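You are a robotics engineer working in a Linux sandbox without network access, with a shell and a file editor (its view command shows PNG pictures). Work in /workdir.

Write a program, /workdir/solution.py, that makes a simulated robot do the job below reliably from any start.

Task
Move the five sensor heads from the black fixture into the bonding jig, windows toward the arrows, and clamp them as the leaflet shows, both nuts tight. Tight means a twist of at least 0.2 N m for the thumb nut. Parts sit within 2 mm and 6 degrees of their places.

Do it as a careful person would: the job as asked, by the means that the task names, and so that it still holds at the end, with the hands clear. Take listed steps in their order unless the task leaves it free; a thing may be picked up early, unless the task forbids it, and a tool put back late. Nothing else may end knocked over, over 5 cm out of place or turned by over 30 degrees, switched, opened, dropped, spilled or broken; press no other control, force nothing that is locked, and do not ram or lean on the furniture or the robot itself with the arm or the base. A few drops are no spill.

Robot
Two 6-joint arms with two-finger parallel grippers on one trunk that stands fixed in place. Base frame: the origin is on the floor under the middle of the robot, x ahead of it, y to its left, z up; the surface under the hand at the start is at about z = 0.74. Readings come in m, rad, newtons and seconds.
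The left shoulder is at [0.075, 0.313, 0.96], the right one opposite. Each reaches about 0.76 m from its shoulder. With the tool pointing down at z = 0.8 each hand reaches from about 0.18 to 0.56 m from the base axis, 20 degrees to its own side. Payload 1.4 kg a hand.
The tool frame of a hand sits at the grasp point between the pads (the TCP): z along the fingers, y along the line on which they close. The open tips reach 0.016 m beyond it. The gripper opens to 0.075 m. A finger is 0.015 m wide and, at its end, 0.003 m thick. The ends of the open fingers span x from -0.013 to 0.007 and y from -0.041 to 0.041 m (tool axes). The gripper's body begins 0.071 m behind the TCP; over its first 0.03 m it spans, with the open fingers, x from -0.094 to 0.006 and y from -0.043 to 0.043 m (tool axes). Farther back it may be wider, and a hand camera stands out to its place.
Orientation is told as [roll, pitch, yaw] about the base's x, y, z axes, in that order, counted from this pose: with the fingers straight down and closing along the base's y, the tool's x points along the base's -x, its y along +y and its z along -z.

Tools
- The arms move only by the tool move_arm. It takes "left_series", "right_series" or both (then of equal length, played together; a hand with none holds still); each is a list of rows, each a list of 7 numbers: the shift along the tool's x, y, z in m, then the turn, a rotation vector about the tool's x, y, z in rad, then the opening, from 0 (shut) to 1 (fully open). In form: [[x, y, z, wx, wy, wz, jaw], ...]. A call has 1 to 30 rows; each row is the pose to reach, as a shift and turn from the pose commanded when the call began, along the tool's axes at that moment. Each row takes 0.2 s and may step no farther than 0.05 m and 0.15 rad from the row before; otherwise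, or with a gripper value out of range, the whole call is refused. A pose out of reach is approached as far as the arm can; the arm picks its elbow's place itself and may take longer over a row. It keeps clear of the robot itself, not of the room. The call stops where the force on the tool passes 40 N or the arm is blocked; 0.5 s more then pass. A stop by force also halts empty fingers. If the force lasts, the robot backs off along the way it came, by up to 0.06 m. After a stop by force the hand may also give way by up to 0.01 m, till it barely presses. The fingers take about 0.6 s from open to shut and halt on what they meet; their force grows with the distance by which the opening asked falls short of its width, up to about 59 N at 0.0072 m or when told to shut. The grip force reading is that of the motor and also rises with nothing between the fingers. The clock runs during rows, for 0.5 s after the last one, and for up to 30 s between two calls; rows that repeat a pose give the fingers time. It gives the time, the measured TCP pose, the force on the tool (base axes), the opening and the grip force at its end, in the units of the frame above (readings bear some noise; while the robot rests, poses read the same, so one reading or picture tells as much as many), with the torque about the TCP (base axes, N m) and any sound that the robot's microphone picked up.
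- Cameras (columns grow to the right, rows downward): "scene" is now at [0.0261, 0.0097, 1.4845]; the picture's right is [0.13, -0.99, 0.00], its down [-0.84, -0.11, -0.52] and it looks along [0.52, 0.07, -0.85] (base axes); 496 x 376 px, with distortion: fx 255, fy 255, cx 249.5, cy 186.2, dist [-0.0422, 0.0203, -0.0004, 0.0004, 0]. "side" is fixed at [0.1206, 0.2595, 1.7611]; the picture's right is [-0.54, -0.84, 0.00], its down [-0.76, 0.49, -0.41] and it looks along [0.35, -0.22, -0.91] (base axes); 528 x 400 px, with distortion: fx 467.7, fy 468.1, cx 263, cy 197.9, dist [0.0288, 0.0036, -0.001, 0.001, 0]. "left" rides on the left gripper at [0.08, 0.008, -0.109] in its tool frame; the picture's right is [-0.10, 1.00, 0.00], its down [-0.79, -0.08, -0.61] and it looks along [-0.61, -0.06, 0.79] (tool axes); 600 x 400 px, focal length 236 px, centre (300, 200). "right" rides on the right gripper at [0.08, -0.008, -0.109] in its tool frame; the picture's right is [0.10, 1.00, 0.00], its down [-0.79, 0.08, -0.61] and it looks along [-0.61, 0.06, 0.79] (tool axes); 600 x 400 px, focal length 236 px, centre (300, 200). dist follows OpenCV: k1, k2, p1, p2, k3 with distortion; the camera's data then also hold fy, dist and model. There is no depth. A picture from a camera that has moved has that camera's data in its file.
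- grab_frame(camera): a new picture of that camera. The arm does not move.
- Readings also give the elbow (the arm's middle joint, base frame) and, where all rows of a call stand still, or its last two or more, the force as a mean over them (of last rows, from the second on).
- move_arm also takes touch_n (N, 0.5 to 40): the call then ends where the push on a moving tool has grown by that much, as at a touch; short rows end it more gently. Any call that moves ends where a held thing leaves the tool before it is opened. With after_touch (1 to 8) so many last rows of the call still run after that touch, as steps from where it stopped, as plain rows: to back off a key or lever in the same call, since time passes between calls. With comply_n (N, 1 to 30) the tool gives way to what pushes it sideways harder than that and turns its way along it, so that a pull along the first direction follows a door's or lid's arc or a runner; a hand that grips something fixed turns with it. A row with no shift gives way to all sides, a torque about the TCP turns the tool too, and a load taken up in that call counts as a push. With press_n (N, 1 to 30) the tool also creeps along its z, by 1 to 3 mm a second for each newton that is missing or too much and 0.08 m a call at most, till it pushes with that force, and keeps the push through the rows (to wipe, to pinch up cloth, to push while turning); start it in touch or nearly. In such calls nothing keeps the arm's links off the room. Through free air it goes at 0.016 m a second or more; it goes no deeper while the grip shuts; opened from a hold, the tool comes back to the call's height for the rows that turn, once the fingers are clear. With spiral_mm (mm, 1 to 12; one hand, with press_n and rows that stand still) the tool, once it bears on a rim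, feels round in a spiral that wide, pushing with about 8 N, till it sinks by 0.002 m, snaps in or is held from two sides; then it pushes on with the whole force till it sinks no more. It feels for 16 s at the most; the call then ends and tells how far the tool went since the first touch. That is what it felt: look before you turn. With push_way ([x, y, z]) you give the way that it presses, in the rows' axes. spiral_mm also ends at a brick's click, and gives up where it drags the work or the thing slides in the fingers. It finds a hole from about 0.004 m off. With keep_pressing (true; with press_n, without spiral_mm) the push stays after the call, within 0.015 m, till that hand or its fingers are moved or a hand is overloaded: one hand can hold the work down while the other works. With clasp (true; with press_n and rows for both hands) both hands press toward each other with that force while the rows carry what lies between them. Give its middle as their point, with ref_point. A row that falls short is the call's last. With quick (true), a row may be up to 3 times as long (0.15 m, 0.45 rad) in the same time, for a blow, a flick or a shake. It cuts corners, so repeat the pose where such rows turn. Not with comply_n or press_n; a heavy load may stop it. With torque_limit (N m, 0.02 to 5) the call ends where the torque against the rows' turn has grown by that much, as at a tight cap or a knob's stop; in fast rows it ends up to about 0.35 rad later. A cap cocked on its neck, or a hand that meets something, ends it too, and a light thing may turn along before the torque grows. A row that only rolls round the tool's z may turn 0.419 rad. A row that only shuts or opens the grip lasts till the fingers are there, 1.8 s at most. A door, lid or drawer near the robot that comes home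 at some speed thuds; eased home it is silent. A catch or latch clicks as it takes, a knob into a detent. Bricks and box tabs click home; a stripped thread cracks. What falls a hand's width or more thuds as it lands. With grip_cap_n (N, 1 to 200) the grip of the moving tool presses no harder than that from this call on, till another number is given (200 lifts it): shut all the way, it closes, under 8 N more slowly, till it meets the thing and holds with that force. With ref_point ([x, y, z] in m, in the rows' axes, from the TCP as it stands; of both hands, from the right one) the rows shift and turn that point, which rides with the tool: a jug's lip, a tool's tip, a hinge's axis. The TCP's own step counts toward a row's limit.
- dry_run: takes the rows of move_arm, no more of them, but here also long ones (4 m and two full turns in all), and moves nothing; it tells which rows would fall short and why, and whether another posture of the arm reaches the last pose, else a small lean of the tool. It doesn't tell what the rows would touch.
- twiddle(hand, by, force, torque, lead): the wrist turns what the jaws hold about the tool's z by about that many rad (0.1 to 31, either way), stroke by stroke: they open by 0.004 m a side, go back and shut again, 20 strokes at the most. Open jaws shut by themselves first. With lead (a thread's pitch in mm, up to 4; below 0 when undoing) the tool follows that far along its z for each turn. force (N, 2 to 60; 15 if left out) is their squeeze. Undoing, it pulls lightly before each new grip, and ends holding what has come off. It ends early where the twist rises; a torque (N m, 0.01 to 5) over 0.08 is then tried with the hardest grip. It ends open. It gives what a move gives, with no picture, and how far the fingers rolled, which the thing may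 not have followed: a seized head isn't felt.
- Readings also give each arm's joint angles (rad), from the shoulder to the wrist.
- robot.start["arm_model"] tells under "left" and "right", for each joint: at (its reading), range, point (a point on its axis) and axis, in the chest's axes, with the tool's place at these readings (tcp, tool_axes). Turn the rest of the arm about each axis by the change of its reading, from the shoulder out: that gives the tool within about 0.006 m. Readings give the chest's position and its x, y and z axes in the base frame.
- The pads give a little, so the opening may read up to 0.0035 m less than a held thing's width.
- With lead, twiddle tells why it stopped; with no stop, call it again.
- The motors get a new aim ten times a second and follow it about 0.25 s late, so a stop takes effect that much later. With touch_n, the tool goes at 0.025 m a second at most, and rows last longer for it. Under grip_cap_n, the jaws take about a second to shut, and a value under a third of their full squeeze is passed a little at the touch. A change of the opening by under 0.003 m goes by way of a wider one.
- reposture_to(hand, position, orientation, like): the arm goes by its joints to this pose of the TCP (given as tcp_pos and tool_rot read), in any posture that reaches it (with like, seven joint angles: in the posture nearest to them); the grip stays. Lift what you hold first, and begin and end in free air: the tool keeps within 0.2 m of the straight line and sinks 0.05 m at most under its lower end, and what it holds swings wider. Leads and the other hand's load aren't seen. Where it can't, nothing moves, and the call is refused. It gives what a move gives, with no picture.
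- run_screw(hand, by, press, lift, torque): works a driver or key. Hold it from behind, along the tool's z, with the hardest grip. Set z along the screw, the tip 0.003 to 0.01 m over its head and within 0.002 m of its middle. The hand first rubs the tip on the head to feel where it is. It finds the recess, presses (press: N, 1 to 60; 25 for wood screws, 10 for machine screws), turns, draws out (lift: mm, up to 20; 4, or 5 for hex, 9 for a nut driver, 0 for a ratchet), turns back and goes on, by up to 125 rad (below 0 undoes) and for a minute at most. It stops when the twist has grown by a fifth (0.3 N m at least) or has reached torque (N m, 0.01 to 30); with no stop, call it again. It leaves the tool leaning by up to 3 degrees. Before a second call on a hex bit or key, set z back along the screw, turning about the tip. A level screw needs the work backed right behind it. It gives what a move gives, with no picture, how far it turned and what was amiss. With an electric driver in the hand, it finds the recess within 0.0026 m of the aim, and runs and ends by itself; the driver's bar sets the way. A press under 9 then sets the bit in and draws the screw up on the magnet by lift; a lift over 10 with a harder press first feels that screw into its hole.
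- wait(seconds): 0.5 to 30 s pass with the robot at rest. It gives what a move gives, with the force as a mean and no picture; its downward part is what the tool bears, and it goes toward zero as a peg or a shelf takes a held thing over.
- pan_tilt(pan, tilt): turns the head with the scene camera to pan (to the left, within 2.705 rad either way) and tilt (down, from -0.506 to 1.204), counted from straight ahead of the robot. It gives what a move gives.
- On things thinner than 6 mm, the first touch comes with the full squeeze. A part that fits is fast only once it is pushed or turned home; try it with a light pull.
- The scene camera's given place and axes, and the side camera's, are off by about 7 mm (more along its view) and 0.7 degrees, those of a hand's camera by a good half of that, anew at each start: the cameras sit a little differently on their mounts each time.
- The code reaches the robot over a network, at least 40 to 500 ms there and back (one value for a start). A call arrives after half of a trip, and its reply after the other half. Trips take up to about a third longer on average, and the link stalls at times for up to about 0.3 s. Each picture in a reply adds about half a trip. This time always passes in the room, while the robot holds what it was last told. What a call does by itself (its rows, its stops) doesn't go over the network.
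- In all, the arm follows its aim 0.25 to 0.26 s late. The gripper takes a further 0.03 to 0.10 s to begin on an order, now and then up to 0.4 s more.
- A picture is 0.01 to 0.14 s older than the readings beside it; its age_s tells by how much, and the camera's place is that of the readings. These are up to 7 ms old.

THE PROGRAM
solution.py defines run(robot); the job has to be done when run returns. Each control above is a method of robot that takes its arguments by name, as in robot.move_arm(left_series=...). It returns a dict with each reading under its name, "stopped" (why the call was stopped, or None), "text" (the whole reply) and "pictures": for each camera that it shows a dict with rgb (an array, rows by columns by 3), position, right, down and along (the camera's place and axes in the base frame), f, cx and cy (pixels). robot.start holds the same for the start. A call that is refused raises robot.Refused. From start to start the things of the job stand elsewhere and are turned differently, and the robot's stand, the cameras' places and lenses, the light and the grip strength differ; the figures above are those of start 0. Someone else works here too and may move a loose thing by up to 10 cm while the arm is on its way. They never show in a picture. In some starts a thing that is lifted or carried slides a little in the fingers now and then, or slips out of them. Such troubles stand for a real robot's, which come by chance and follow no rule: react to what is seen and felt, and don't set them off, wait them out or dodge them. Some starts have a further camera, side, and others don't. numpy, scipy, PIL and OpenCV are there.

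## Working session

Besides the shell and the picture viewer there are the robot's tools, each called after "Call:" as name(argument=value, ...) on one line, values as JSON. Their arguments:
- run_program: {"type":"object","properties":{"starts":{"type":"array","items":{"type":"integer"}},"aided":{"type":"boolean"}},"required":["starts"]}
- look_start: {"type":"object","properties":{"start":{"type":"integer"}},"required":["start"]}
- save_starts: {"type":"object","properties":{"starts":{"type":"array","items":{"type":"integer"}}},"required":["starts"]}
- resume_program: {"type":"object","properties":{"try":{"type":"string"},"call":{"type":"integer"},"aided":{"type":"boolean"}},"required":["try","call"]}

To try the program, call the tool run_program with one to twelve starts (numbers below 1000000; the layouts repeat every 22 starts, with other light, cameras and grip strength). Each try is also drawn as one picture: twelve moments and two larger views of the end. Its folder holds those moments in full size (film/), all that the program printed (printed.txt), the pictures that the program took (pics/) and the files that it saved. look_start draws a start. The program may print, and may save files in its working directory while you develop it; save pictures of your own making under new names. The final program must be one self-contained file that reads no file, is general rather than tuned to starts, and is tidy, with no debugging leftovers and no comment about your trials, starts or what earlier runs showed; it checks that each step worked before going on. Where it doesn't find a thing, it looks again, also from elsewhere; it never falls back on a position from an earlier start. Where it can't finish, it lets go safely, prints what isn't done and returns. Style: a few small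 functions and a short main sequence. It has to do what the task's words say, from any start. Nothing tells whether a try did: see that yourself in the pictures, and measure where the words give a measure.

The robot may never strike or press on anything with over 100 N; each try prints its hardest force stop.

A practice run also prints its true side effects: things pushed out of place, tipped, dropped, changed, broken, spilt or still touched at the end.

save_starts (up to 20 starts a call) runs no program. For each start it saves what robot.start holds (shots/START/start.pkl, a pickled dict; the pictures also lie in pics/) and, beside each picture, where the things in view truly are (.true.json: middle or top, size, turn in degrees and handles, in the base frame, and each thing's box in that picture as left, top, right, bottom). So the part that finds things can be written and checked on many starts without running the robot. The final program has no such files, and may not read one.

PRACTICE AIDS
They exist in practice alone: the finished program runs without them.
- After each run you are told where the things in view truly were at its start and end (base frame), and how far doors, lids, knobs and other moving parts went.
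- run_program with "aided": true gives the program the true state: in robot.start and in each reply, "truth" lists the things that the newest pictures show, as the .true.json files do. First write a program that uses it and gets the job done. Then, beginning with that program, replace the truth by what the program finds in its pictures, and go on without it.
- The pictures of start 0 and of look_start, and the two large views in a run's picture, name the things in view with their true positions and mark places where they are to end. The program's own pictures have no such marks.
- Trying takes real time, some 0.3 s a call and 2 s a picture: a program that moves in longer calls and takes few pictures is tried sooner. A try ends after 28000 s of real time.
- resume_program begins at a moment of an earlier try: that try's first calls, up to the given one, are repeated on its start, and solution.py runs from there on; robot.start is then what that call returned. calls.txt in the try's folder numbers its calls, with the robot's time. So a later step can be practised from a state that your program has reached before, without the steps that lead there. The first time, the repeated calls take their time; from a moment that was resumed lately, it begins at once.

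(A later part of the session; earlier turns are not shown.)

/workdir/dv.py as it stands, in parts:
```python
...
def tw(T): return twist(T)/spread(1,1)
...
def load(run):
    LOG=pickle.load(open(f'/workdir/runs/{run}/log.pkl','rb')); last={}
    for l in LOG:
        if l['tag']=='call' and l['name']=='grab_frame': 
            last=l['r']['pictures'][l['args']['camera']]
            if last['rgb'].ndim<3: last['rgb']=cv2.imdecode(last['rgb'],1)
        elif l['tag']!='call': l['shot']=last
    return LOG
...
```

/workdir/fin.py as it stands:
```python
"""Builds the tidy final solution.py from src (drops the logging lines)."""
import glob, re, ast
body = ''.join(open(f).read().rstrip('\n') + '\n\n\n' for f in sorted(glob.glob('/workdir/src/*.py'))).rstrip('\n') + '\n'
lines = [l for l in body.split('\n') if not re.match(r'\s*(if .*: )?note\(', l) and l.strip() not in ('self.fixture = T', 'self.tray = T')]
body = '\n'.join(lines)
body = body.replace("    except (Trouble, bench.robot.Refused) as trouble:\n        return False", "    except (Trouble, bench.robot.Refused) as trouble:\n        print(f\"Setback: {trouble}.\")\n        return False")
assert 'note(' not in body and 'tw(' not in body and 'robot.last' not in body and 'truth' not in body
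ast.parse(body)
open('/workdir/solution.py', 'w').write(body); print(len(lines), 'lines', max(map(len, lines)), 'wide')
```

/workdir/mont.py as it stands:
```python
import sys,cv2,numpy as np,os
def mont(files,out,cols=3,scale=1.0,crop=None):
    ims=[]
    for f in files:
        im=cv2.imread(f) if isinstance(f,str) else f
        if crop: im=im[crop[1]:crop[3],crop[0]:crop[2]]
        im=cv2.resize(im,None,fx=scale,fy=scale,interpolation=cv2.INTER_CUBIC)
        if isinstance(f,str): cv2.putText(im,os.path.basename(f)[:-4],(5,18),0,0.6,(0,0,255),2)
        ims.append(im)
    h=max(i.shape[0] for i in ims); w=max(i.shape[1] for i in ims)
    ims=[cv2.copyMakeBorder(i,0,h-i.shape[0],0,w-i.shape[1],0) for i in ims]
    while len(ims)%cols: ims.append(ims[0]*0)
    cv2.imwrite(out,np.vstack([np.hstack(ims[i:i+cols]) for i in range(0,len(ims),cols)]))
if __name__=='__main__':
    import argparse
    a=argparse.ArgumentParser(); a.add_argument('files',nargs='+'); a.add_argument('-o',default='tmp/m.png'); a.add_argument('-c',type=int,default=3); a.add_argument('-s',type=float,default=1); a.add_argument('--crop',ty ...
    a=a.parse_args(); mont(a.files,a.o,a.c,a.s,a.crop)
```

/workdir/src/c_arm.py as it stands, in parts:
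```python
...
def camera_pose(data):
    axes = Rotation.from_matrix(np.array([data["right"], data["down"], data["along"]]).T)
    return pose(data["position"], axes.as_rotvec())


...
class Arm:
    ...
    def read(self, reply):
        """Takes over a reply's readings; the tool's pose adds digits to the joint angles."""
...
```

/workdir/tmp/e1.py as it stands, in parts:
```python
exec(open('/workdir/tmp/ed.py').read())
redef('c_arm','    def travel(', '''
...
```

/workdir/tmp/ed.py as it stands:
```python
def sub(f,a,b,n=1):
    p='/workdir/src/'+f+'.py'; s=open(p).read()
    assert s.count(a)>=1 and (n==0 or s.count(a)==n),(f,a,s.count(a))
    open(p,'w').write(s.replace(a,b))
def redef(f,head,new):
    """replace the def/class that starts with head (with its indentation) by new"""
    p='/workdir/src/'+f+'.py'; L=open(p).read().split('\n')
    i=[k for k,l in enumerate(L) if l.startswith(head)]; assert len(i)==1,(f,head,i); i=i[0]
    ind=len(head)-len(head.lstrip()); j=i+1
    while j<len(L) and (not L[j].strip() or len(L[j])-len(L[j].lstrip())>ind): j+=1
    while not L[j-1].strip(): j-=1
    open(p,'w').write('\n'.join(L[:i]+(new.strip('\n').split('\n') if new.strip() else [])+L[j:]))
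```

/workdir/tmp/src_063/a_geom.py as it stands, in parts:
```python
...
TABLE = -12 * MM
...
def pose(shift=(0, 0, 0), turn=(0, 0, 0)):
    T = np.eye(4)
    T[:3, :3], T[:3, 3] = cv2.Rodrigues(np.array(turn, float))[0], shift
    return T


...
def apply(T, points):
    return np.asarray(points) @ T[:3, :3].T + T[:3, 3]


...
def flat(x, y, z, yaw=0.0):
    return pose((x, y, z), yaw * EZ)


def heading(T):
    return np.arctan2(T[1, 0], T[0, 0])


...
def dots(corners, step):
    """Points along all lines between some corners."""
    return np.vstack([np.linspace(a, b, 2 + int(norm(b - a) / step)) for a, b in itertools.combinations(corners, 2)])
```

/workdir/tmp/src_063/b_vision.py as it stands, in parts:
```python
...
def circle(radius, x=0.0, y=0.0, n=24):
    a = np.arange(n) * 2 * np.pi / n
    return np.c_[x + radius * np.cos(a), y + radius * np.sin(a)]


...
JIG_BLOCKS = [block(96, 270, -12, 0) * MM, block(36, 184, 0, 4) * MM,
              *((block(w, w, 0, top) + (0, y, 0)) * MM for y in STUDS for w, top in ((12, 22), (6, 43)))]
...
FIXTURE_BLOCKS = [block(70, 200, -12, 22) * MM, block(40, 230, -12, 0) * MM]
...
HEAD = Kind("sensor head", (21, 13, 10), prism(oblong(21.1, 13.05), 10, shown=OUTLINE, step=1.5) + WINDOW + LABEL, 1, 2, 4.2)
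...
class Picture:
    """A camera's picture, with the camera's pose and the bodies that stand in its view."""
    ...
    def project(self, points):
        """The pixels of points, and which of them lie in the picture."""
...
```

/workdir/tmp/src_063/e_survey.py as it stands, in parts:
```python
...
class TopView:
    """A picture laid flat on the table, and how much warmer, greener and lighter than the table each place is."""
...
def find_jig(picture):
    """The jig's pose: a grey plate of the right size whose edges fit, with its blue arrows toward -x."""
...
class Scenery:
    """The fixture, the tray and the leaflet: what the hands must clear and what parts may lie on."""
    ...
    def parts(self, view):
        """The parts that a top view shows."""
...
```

View /workdir/tmp/m224.png

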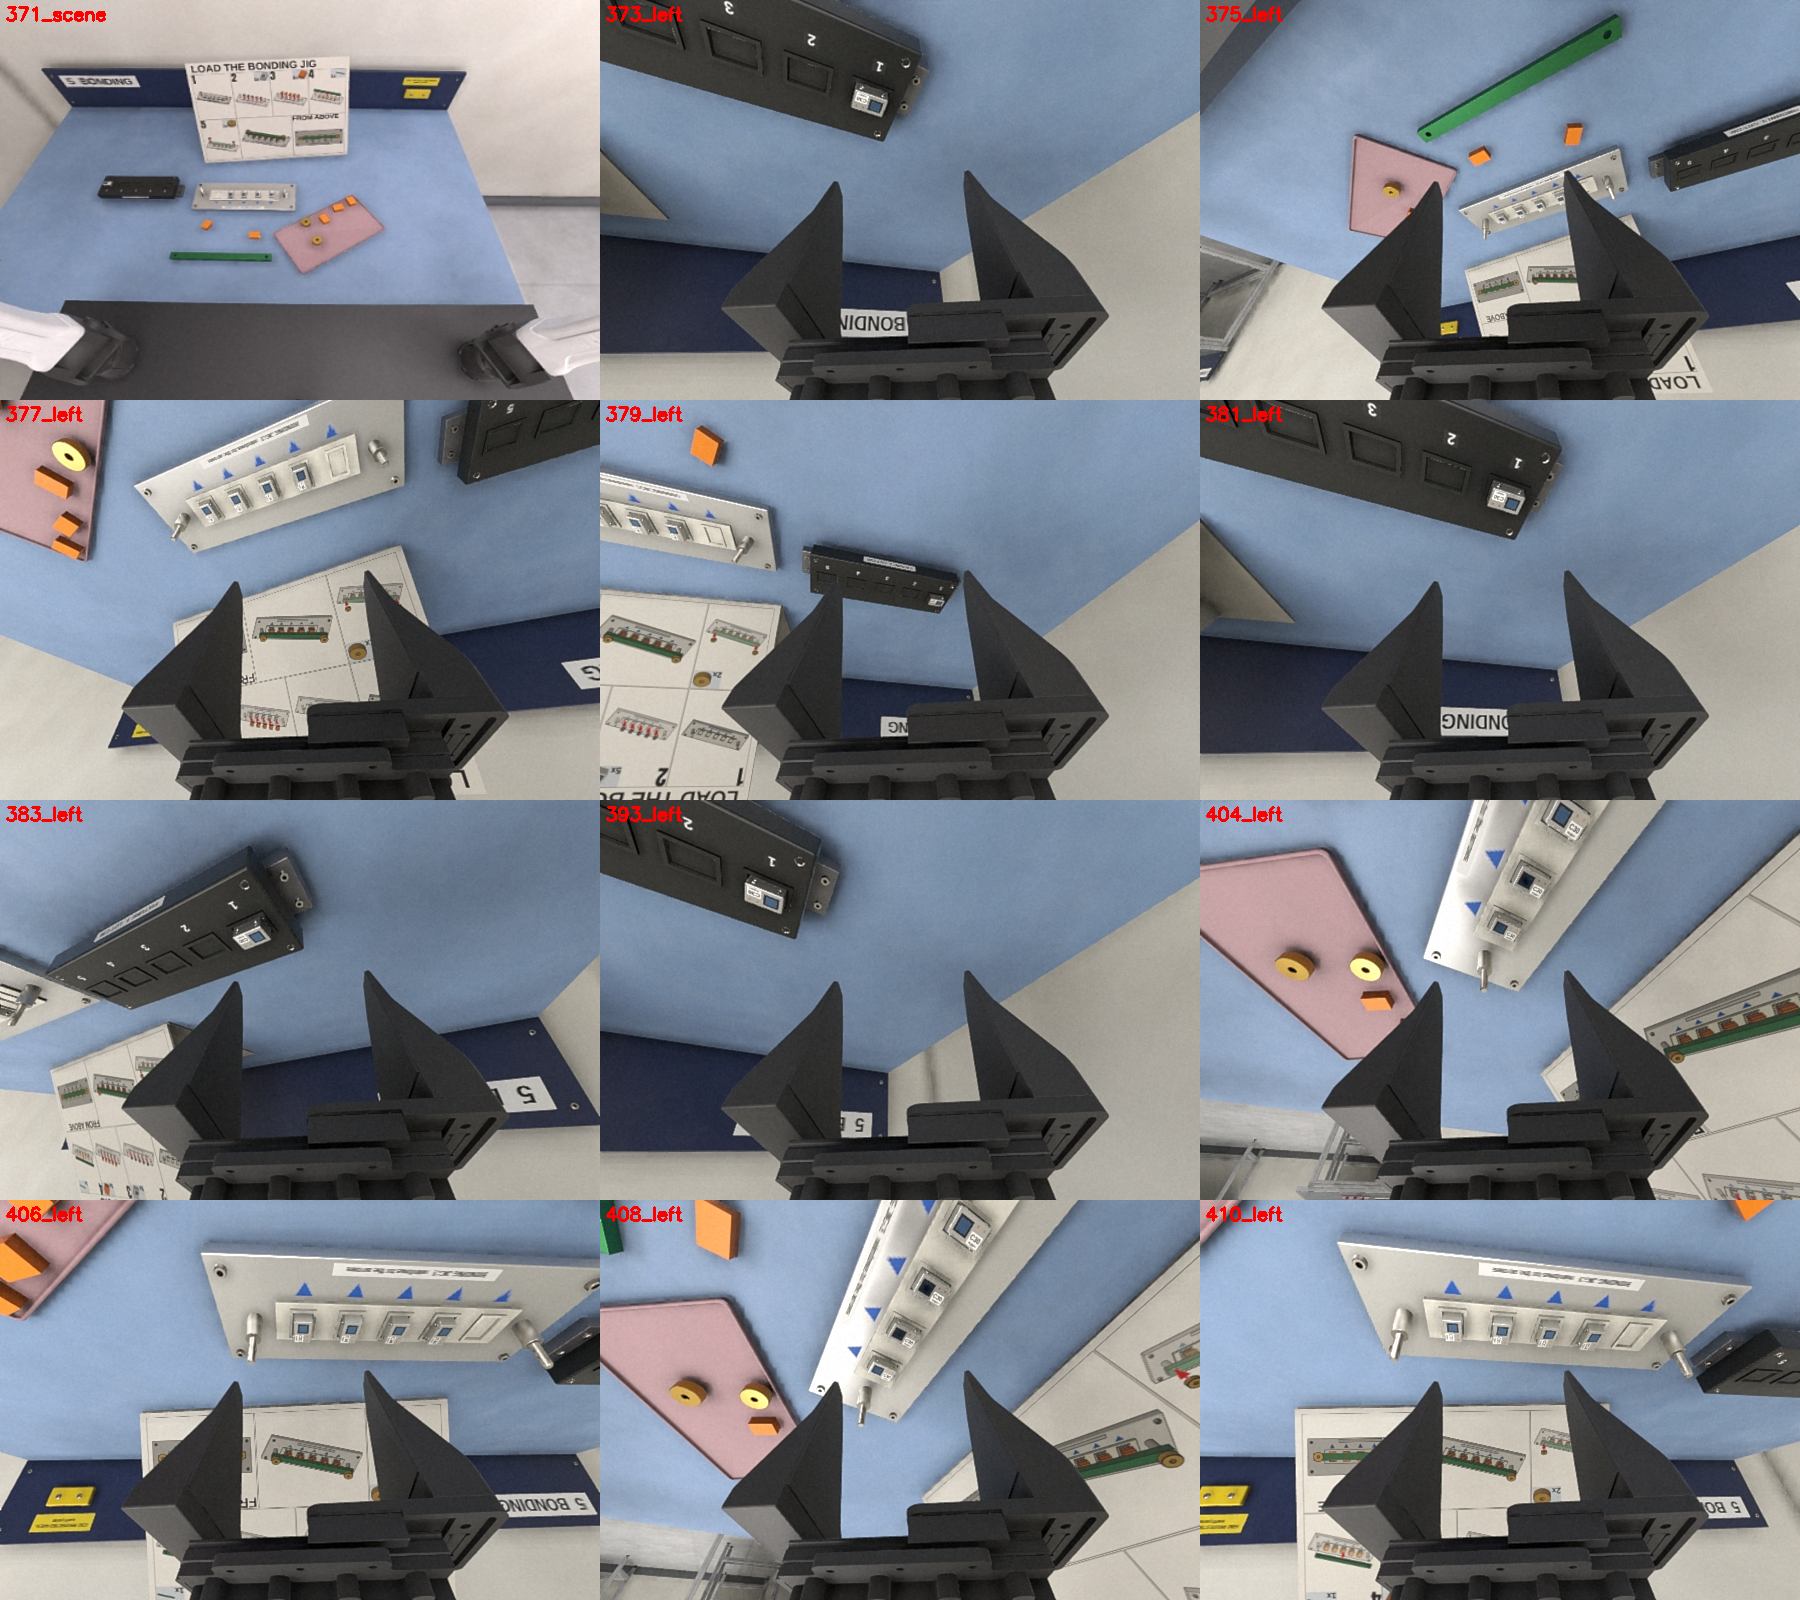

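```bash
cd /workdir && cat > tmp/r224.py <<'E'
exec(open('/workdir/dv.py').read())
import sys,json
np.set_printoptions(precision=1,suppress=True)
def note(tag,**k): pass
def shot(f):
    d=json.load(open(f[:-4]+'.json')); d['rgb']=cv2.imread(f)[...,::-1].copy(); return d
ims=[]
for run in sys.argv[1:]:
    fs=sorted(glob.glob(f'/workdir/runs/{run}/pics/*_scene.png'),key=lambda f:int(os.path.basename(f).split('_')[0]))
    s=shot(fs[1]); B=flat(.5,0,.74-TABLE); jig=find_jig(Picture(s,inv(B)@camera_pose(s))); world=inv(B@jig); cam=world@camera_pose(s)
    sc=Scenery(TopView(Picture(s,cam)))
    print(run,'jig',tw(jig))
    for b in sc.blocks[len(JIG_BLOCKS):][:3]: print('  block',b.min(0)*1e3,b.max(0)*1e3)
    for f in fs[1:9]:
        v=TopView(Picture(shot(f),cam)); print(' ',os.path.basename(f),[(t.pose[:3,3]*1e3).round(0).tolist() for t in sc.parts(v) if t.kind is HEAD and t.pose[1,3]>.12])
    p=Picture(s,cam); im=cv2.resize(s['rgb'][...,::-1],None,fx=6,fy=6,interpolation=cv2.INTER_CUBIC)
    for b in sc.blocks[len(JIG_BLOCKS):][:1]:
        px=p.project(dots(b[1::2],.004))[0]
        for q in (px+.5)*6-.5: cv2.circle(im,(int(q[0]),int(q[1])),1,(0,0,255),-1)
    c=(px.mean(0)*6); ims.append(cv2.getRectSubPix(im,(900,400),(float(c[0])+150,float(c[1]))))
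cv2.imwrite('/workdir/tmp/r224.png',np.vstack(ims))
E
python3 tmp/r224.py 063_start224 061_start202 060_start180; grep -n "FIXTURE" src/*.py; grep -n "def search" -B22 -A45 src/b_vision.py
```

```text
063_start224 jig [  4.8 159.5   6.1   0.2  -0.3  -0.1]
  block [-15.1 192.3 -12.7] [ 58.9 393.9  22.6]
  block [ -0.4 177.6 -12.8] [ 44.2 408.5   0.7]
  block [-241.9 -370.6  -12. ] [ 10.4 -84.5  -8. ]
  004_scene.png [[24.0, 212.0, 23.0], [25.0, 252.0, 23.0], [25.0, 293.0, 23.0], [24.0, 333.0, 23.0], [50.0, 400.0, -12.0]]
  044_scene.png [[24.0, 212.0, 23.0], [24.0, 252.0, 23.0], [25.0, 293.0, 23.0], [24.0, 333.0, 23.0], [50.0, 400.0, -12.0]]
  097_scene.png [[24.0, 212.0, 23.0], [24.0, 252.0, 23.0], [25.0, 293.0, 23.0], [25.0, 333.0, 23.0], [50.0, 400.0, -12.0]]
  138_scene.png [[24.0, 252.0, 23.0], [25.0, 293.0, 23.0], [24.0, 333.0, 23.0], [50.0, 400.0, -12.0]]
  181_scene.png [[25.0, 293.0, 23.0], [25.0, 333.0, 23.0], [50.0, 401.0, -12.0]]
  230_scene.png [[24.0, 333.0, 23.0], [50.0, 400.0, -12.0]]
  270_scene.png [[50.0, 401.0, -12.0]]
  325_scene.png [[50.0, 400.0, -12.0]]
061_start202 jig [ -4.4 149.7   3.9   0.1  -0.1  -0.1]
  block [-16.5 184.5 -12.1] [ 53.6 384.6  22.1]
  block [ -1.5 169.6 -12.1] [ 38.6 399.6   0.1]
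  block [-239.5 -364.9  -12. ] [ 14.2 -79.   -8. ]
  004_scene.png [[22.0, 210.0, 22.0], [22.0, 249.0, 22.0], [22.0, 288.0, 22.0], [22.0, 327.0, 22.0], [22.0, 367.0, 22.0]]
  044_scene.png [[22.0, 210.0, 22.0], [22.0, 249.0, 22.0], [22.0, 288.0, 22.0], [22.0, 327.0, 22.0], [22.0, 366.0, 22.0]]
  097_scene.png [[22.0, 210.0, 22.0], [22.0, 249.0, 22.0], [22.0, 288.0, 22.0], [22.0, 327.0, 22.0], [22.0, 367.0, 22.0]]
  140_scene.png [[22.0, 249.0, 22.0], [22.0, 288.0, 22.0], [22.0, 327.0, 22.0], [22.0, 367.0, 22.0]]
  181_scene.png [[22.0, 288.0, 22.0], [22.0, 327.0, 22.0], [22.0, 367.0, 22.0]]
  227_scene.png [[22.0, 327.0, 22.0], [22.0, 366.0, 22.0]]
  275_scene.png [[22.0, 367.0, 22.0]]
  316_scene.png []
060_start180 jig [ -1.8 146.   -3.1  -0.1   0.1   0.7]
  block [-16.2 180.8 -12. ] [ 55.4 381.3  22. ]
  block [ -1.3 165.9 -12. ] [ 40.5 396.2  -0. ]
  block [-238.8 -363.9  -12. ] [ 14.2 -77.9  -8. ]
  004_scene.png [[22.0, 207.0, 22.0], [22.0, 247.0, 22.0], [22.0, 285.0, 22.0], [22.0, 325.0, 22.0], [22.0, 364.0, 22.0]]
  045_scene.png [[22.0, 207.0, 22.0], [21.0, 247.0, 22.0], [22.0, 285.0, 22.0], [22.0, 325.0, 22.0], [22.0, 363.0, 22.0]]
  090_scene.png [[22.0, 207.0, 22.0], [21.0, 247.0, 22.0], [22.0, 285.0, 22.0], [22.0, 325.0, 22.0], [22.0, 363.0, 22.0]]
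  110_scene.png [[22.0, 207.0, 22.0], [22.0, 247.0, 22.0], [22.0, 285.0, 22.0], [22.0, 325.0, 22.0], [22.0, 363.0, 22.0]]
  152_scene.png [[22.0, 247.0, 22.0], [22.0, 285.0, 22.0], [22.0, 325.0, 22.0], [22.0, 363.0, 22.0]]
  197_scene.png [[22.0, 285.0, 22.0], [22.0, 325.0, 22.0], [22.0, 363.0, 22.0]]
  239_scene.png [[22.0, 325.0, 22.0], [22.0, 363.0, 22.0]]
  294_scene.png [[22.0, 363.0, 22.0]]
src/b_vision.py:121:FIXTURE_EDGES = np.array(prism(oblong(70, 200), 22, -12, BRIGHTER, OUTLINE, 4))
src/b_vision.py:122:FIXTURE_BLOCKS = [block(70, 200, -12, 22) * MM, block(40, 230, -12, 0) * MM]
src/e_survey.py:93:            fits = [view.picture.fit(FIXTURE_EDGES, T @ flat(x, y, 0), doubt, (5, 3, 2, 1.5))
src/e_survey.py:96:            self.blocks += [apply(T, corners) for corners in FIXTURE_BLOCKS]
212-        M = inv(self.camera) @ T
213-        c = apply(M, edges[:, :3])
214-        g = np.c_[normal, -(normal * c[:, :2]).sum(1) / c[:, 2]] @ M[:3, :3] * self.focal[0] / c[:, 2:]
215-        return np.c_[miss, good, g, np.cross(edges[:, :3], g)]
216-
217-    def fit(self, edges, guess, doubt, reaches=(6, 3, 2, 1.5), about=np.eye(4), start=None, others=()):
218-        """The pose at which a thing's edges match this picture and some others, and which samples do. The guess
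219-        is good to within doubt, which is told for a frame that rides on the thing at about."""
220-        T, trust = guess if start is None else start, carried(about).T @ np.diag(doubt ** -2) @ carried(about)
221-        for reach in reaches:
222-            views = [(picture, picture.showing(edges, T, MM)) for picture in (self, *others)]
223-            if min(len(seen) for _, seen in views) < 10:
224-                return guess, np.zeros(1, bool)
225-            views = [(picture, seen, picture.find_edges(seen, T, reach)) for picture, seen in views]
226-            for _ in range(4):
227-                rows = np.vstack([picture.misses(seen, T, *found) for picture, seen, found in views])
228-                miss, good, J, scale = rows[:, 0], rows[:, 1] > 0, rows[:, 2:], reach / 3
229-                w = good / (scale * (1 + (miss / scale) ** 2)) ** 2
230-                step = np.linalg.solve(J.T @ (J * w[:, None]) + trust, J.T @ (w * miss) + trust @ twist(inv(guess) @ T))
231-                T = T @ pose(-step[:3], -step[3:])
232-        return T, good & (np.abs(miss) < .7)
233-
234:    def search(self, edges, guesses, span, leeway):
235-        """Slides each guess over the picture, up to span m, to where its edges meet the strongest ones."""
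236-        shade = cv2.GaussianBlur(np.sqrt(self.rgb), (0, 0), .7)
237-        dx, dy = (cv2.Sobel(shade, cv2.CV_32F, *order) / 8 for order in ((1, 0), (0, 1)))
238-        r = 1 + int(span * self.focal[0] / norm(guesses[0][:3, 3] - self.camera[:3, 3]))
239-        maps, found = {}, []
240-        for T in guesses:
241-            seen = self.showing(edges, T, 0)
242-            if len(seen) < 10:
243-                continue
244-            px, normal = self.normals(seen, T)
245-            score = np.zeros((2 * r + 1, 2 * r + 1), np.float32)
246-            for (u, v), k, tint in zip(px.round().astype(int), np.arctan2(*normal.T[::-1]) * 8 / np.pi, seen[:, 12:15]):
247-                key = (round(k) % 16, *tint)
248-                if key not in maps:
249-                    a = key[0] * np.pi / 8
250-                    across, along = dx * np.cos(a) + dy * np.sin(a), dy * np.cos(a) - dx * np.sin(a)
251-                    rise = norm(across, axis=2) * (across @ tint >= 0) - norm(along, axis=2)
252-                    maps[key] = np.pad(cv2.dilate(rise.clip(0, .5).astype(np.float32), None), r)
253-                score += maps[key][v:v + 2 * r + 1, u:u + 2 * r + 1]
254-            score = cv2.GaussianBlur(score, (0, 0), .8)
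255-            shift = np.array(np.unravel_index(score.argmax(), score.shape))[::-1] - r
256-            moved = self.displaced(apply(T, seen[:, :3]).mean(0), shift, T[:3, :3] @ leeway)
257-            found.append((score.max() / len(seen), T, pose(moved) @ T))
258-        return [item[1:] for item in sorted(found, key=lambda item: -item[0])]
259-
260-    def contrast(self, edges, T):
261-        """How much the colour changes across some edges; the near ones count more."""
262-        seen = self.showing(edges, T, MM)
263-        if len(seen) < 3:
264-            return 0
265-        px, normal = self.normals(seen, T)
266-        inner, outer = np.sqrt(self.colours(np.stack([px - normal, px + normal])))
267-        nearness = 1 / norm(apply(T, seen[:, :3]) - self.camera[:3, 3], axis=1)
268-        return np.average(norm(outer - inner, axis=1).clip(0, 1), weights=nearness)
269-
270-    def mottling(self, kind, T, normal):
271-        """How much the brightness varies over one face of a part; of a nut, round its hole."""
272-        grid = np.stack(np.meshgrid(*[np.linspace(-1, 1, 9)] * 3), -1) * (kind.size / 2 - 1.8 * MM) * (normal == 0)
273-        if kind.upright.round:
274-            grid = grid[np.abs(norm(grid, axis=-1) - 7.5 * MM) < 2.4 * MM]
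275-        px = self.project(apply(T, grid.reshape(1, -1, 3) + (normal + EZ) * kind.size / 2))[0]
276-        return (np.log(self.colours(px) + 12) @ BRIGHTER).std()
277-
278-    def find(self, kind, guesses, span, doubt, about=np.eye(4)):
279-        """The pose of a part that lies within span of one of some guesses, and the share of its edges that fit."""
```

View /workdir/tmp/r224.png

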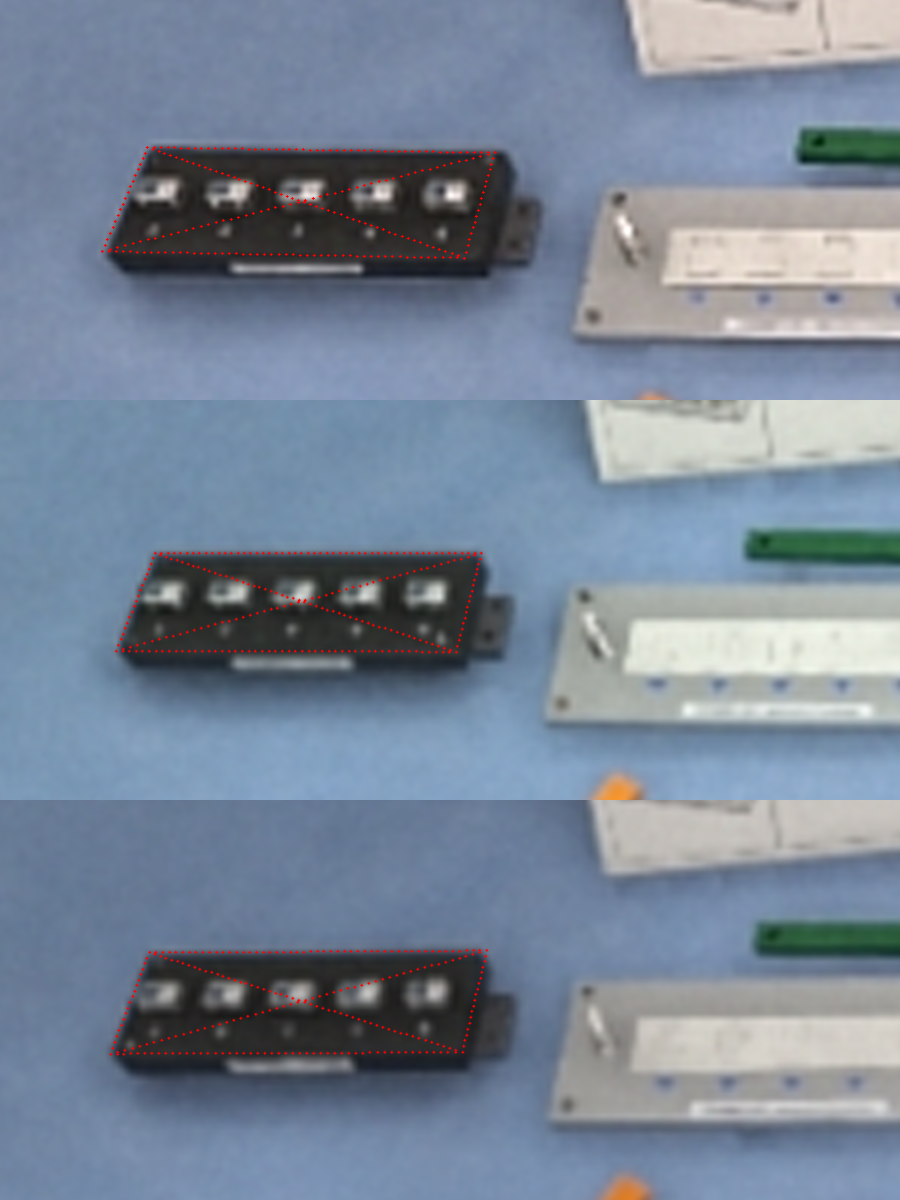

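```bash
cd /workdir && cat > tmp/r_all.py <<'E'
exec(open('/workdir/dv.py').read())
import sys,json
from multiprocessing import Pool
def note(tag,**k): pass
def shot(f):
    d=json.load(open(f[:-4]+'.json')); d['rgb']=cv2.imread(f)[...,::-1].copy(); return d
def one(d):
    fs=sorted(glob.glob(d+'/pics/*_scene.png'),key=lambda f:int(os.path.basename(f).split('_')[0]))
    if len(fs)<2: return
    s=shot(fs[1]); B=flat(.5,0,.74-TABLE); jig=find_jig(Picture(s,inv(B)@camera_pose(s)))
    if jig is None: return d,'nojig'
    cam=inv(B@jig)@camera_pose(s); v=TopView(Picture(s,cam)); sc=Scenery(v)
    H=np.array([t.pose[:3,3]*1e3 for t in sc.parts(v) if t.kind is HEAD and .15<t.pose[1,3]<.43 and abs(t.pose[0,3]-.02)<.045])
    true=np.array([(20,207+39*k,22) for k in range(5)])
    miss=[min(norm(H-t,axis=1)) if len(H) else 99 for t in true]
    return d[-14:],np.round(miss).astype(int).tolist(),len(sc.leaflet),len(sc.blocks)-len(JIG_BLOCKS)
ds=sorted(d for r in ('05[0-9]','06[013]') for d in glob.glob(f'/workdir/runs/{r}_start*'))
with Pool(2) as P: res=[r for r in P.map(one,ds) if r]
for r in res:
    if len(r)<4 or max(r[1])>9 or r[2:]!=(1,3): print(r)
print(len(res))
E
export OMP_NUM_THREADS=1; echo before; python3 tmp/r_all.py; python3 - <<'E'
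exec(open('/workdir/tmp/ed.py').read())
sub('e_survey',"self.blocks += [apply(T, corners) for corners in FIXTURE_BLOCKS]","self.blocks += [apply(flat(*T[:2, 3], 0, heading(T)), corners) for corners in FIXTURE_BLOCKS]")
E
echo after; python3 tmp/r_all.py
```

```text
before
('s/053_start115', [99, 99, 99, 99, 99], 1, 3)
('s/054_start115', [99, 99, 99, 99, 99], 1, 3)
('s/056_start135', [38, 3, 4, 4, 4], 1, 3)
('s/056_start140', [5, 6, 6, 8, 10], 1, 3)
('s/061_start201', [39, 3, 4, 3, 4], 1, 3)
('s/063_start223', [39, 2, 3, 3, 4], 1, 3)
('s/063_start224', [6, 8, 9, 10, 30], 1, 3)
64
after
('s/053_start115', [99, 99, 99, 99, 99], 1, 3)
('s/054_start115', [99, 99, 99, 99, 99], 1, 3)
('s/056_start135', [38, 3, 4, 4, 4], 1, 3)
('s/056_start140', [5, 6, 6, 8, 11], 1, 3)
('s/061_start201', [39, 3, 4, 3, 4], 1, 3)
('s/063_start223', [39, 2, 3, 3, 4], 1, 3)
('s/063_start224', [7, 8, 10, 10, 12], 1, 3)
64
```

```bash
cd /workdir && python3 fin.py && python3 tmp/lint.py && cp solution.py tmp/solution_064.py && cp -r src tmp/src_064 && diff tmp/solution_063.py solution.py; python3 -B -c "import solution"; ls runs/053_start115/pics | sort -n | head -8
```

```text
1641 lines 125 wide
unused def run
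undefined set()
long []
longest [(34, 'come_beside'), (27, 'insert'), (25, 'search'), (22, 'turn_down'), (22, 'locate'), (20, 'let_go'), (20, 'examine'), (19, '__init__')]
[660, 34962]
826c826
<             self.blocks += [apply(T, corners) for corners in FIXTURE_BLOCKS]
---
>             self.blocks += [apply(flat(*T[:2, 3], 0, heading(T)), corners) for corners in FIXTURE_BLOCKS]
659_right.json
659_right.png
662_scene.json
662_scene.png
665_left.json
665_left.png
670_right.json
670_right.png
```

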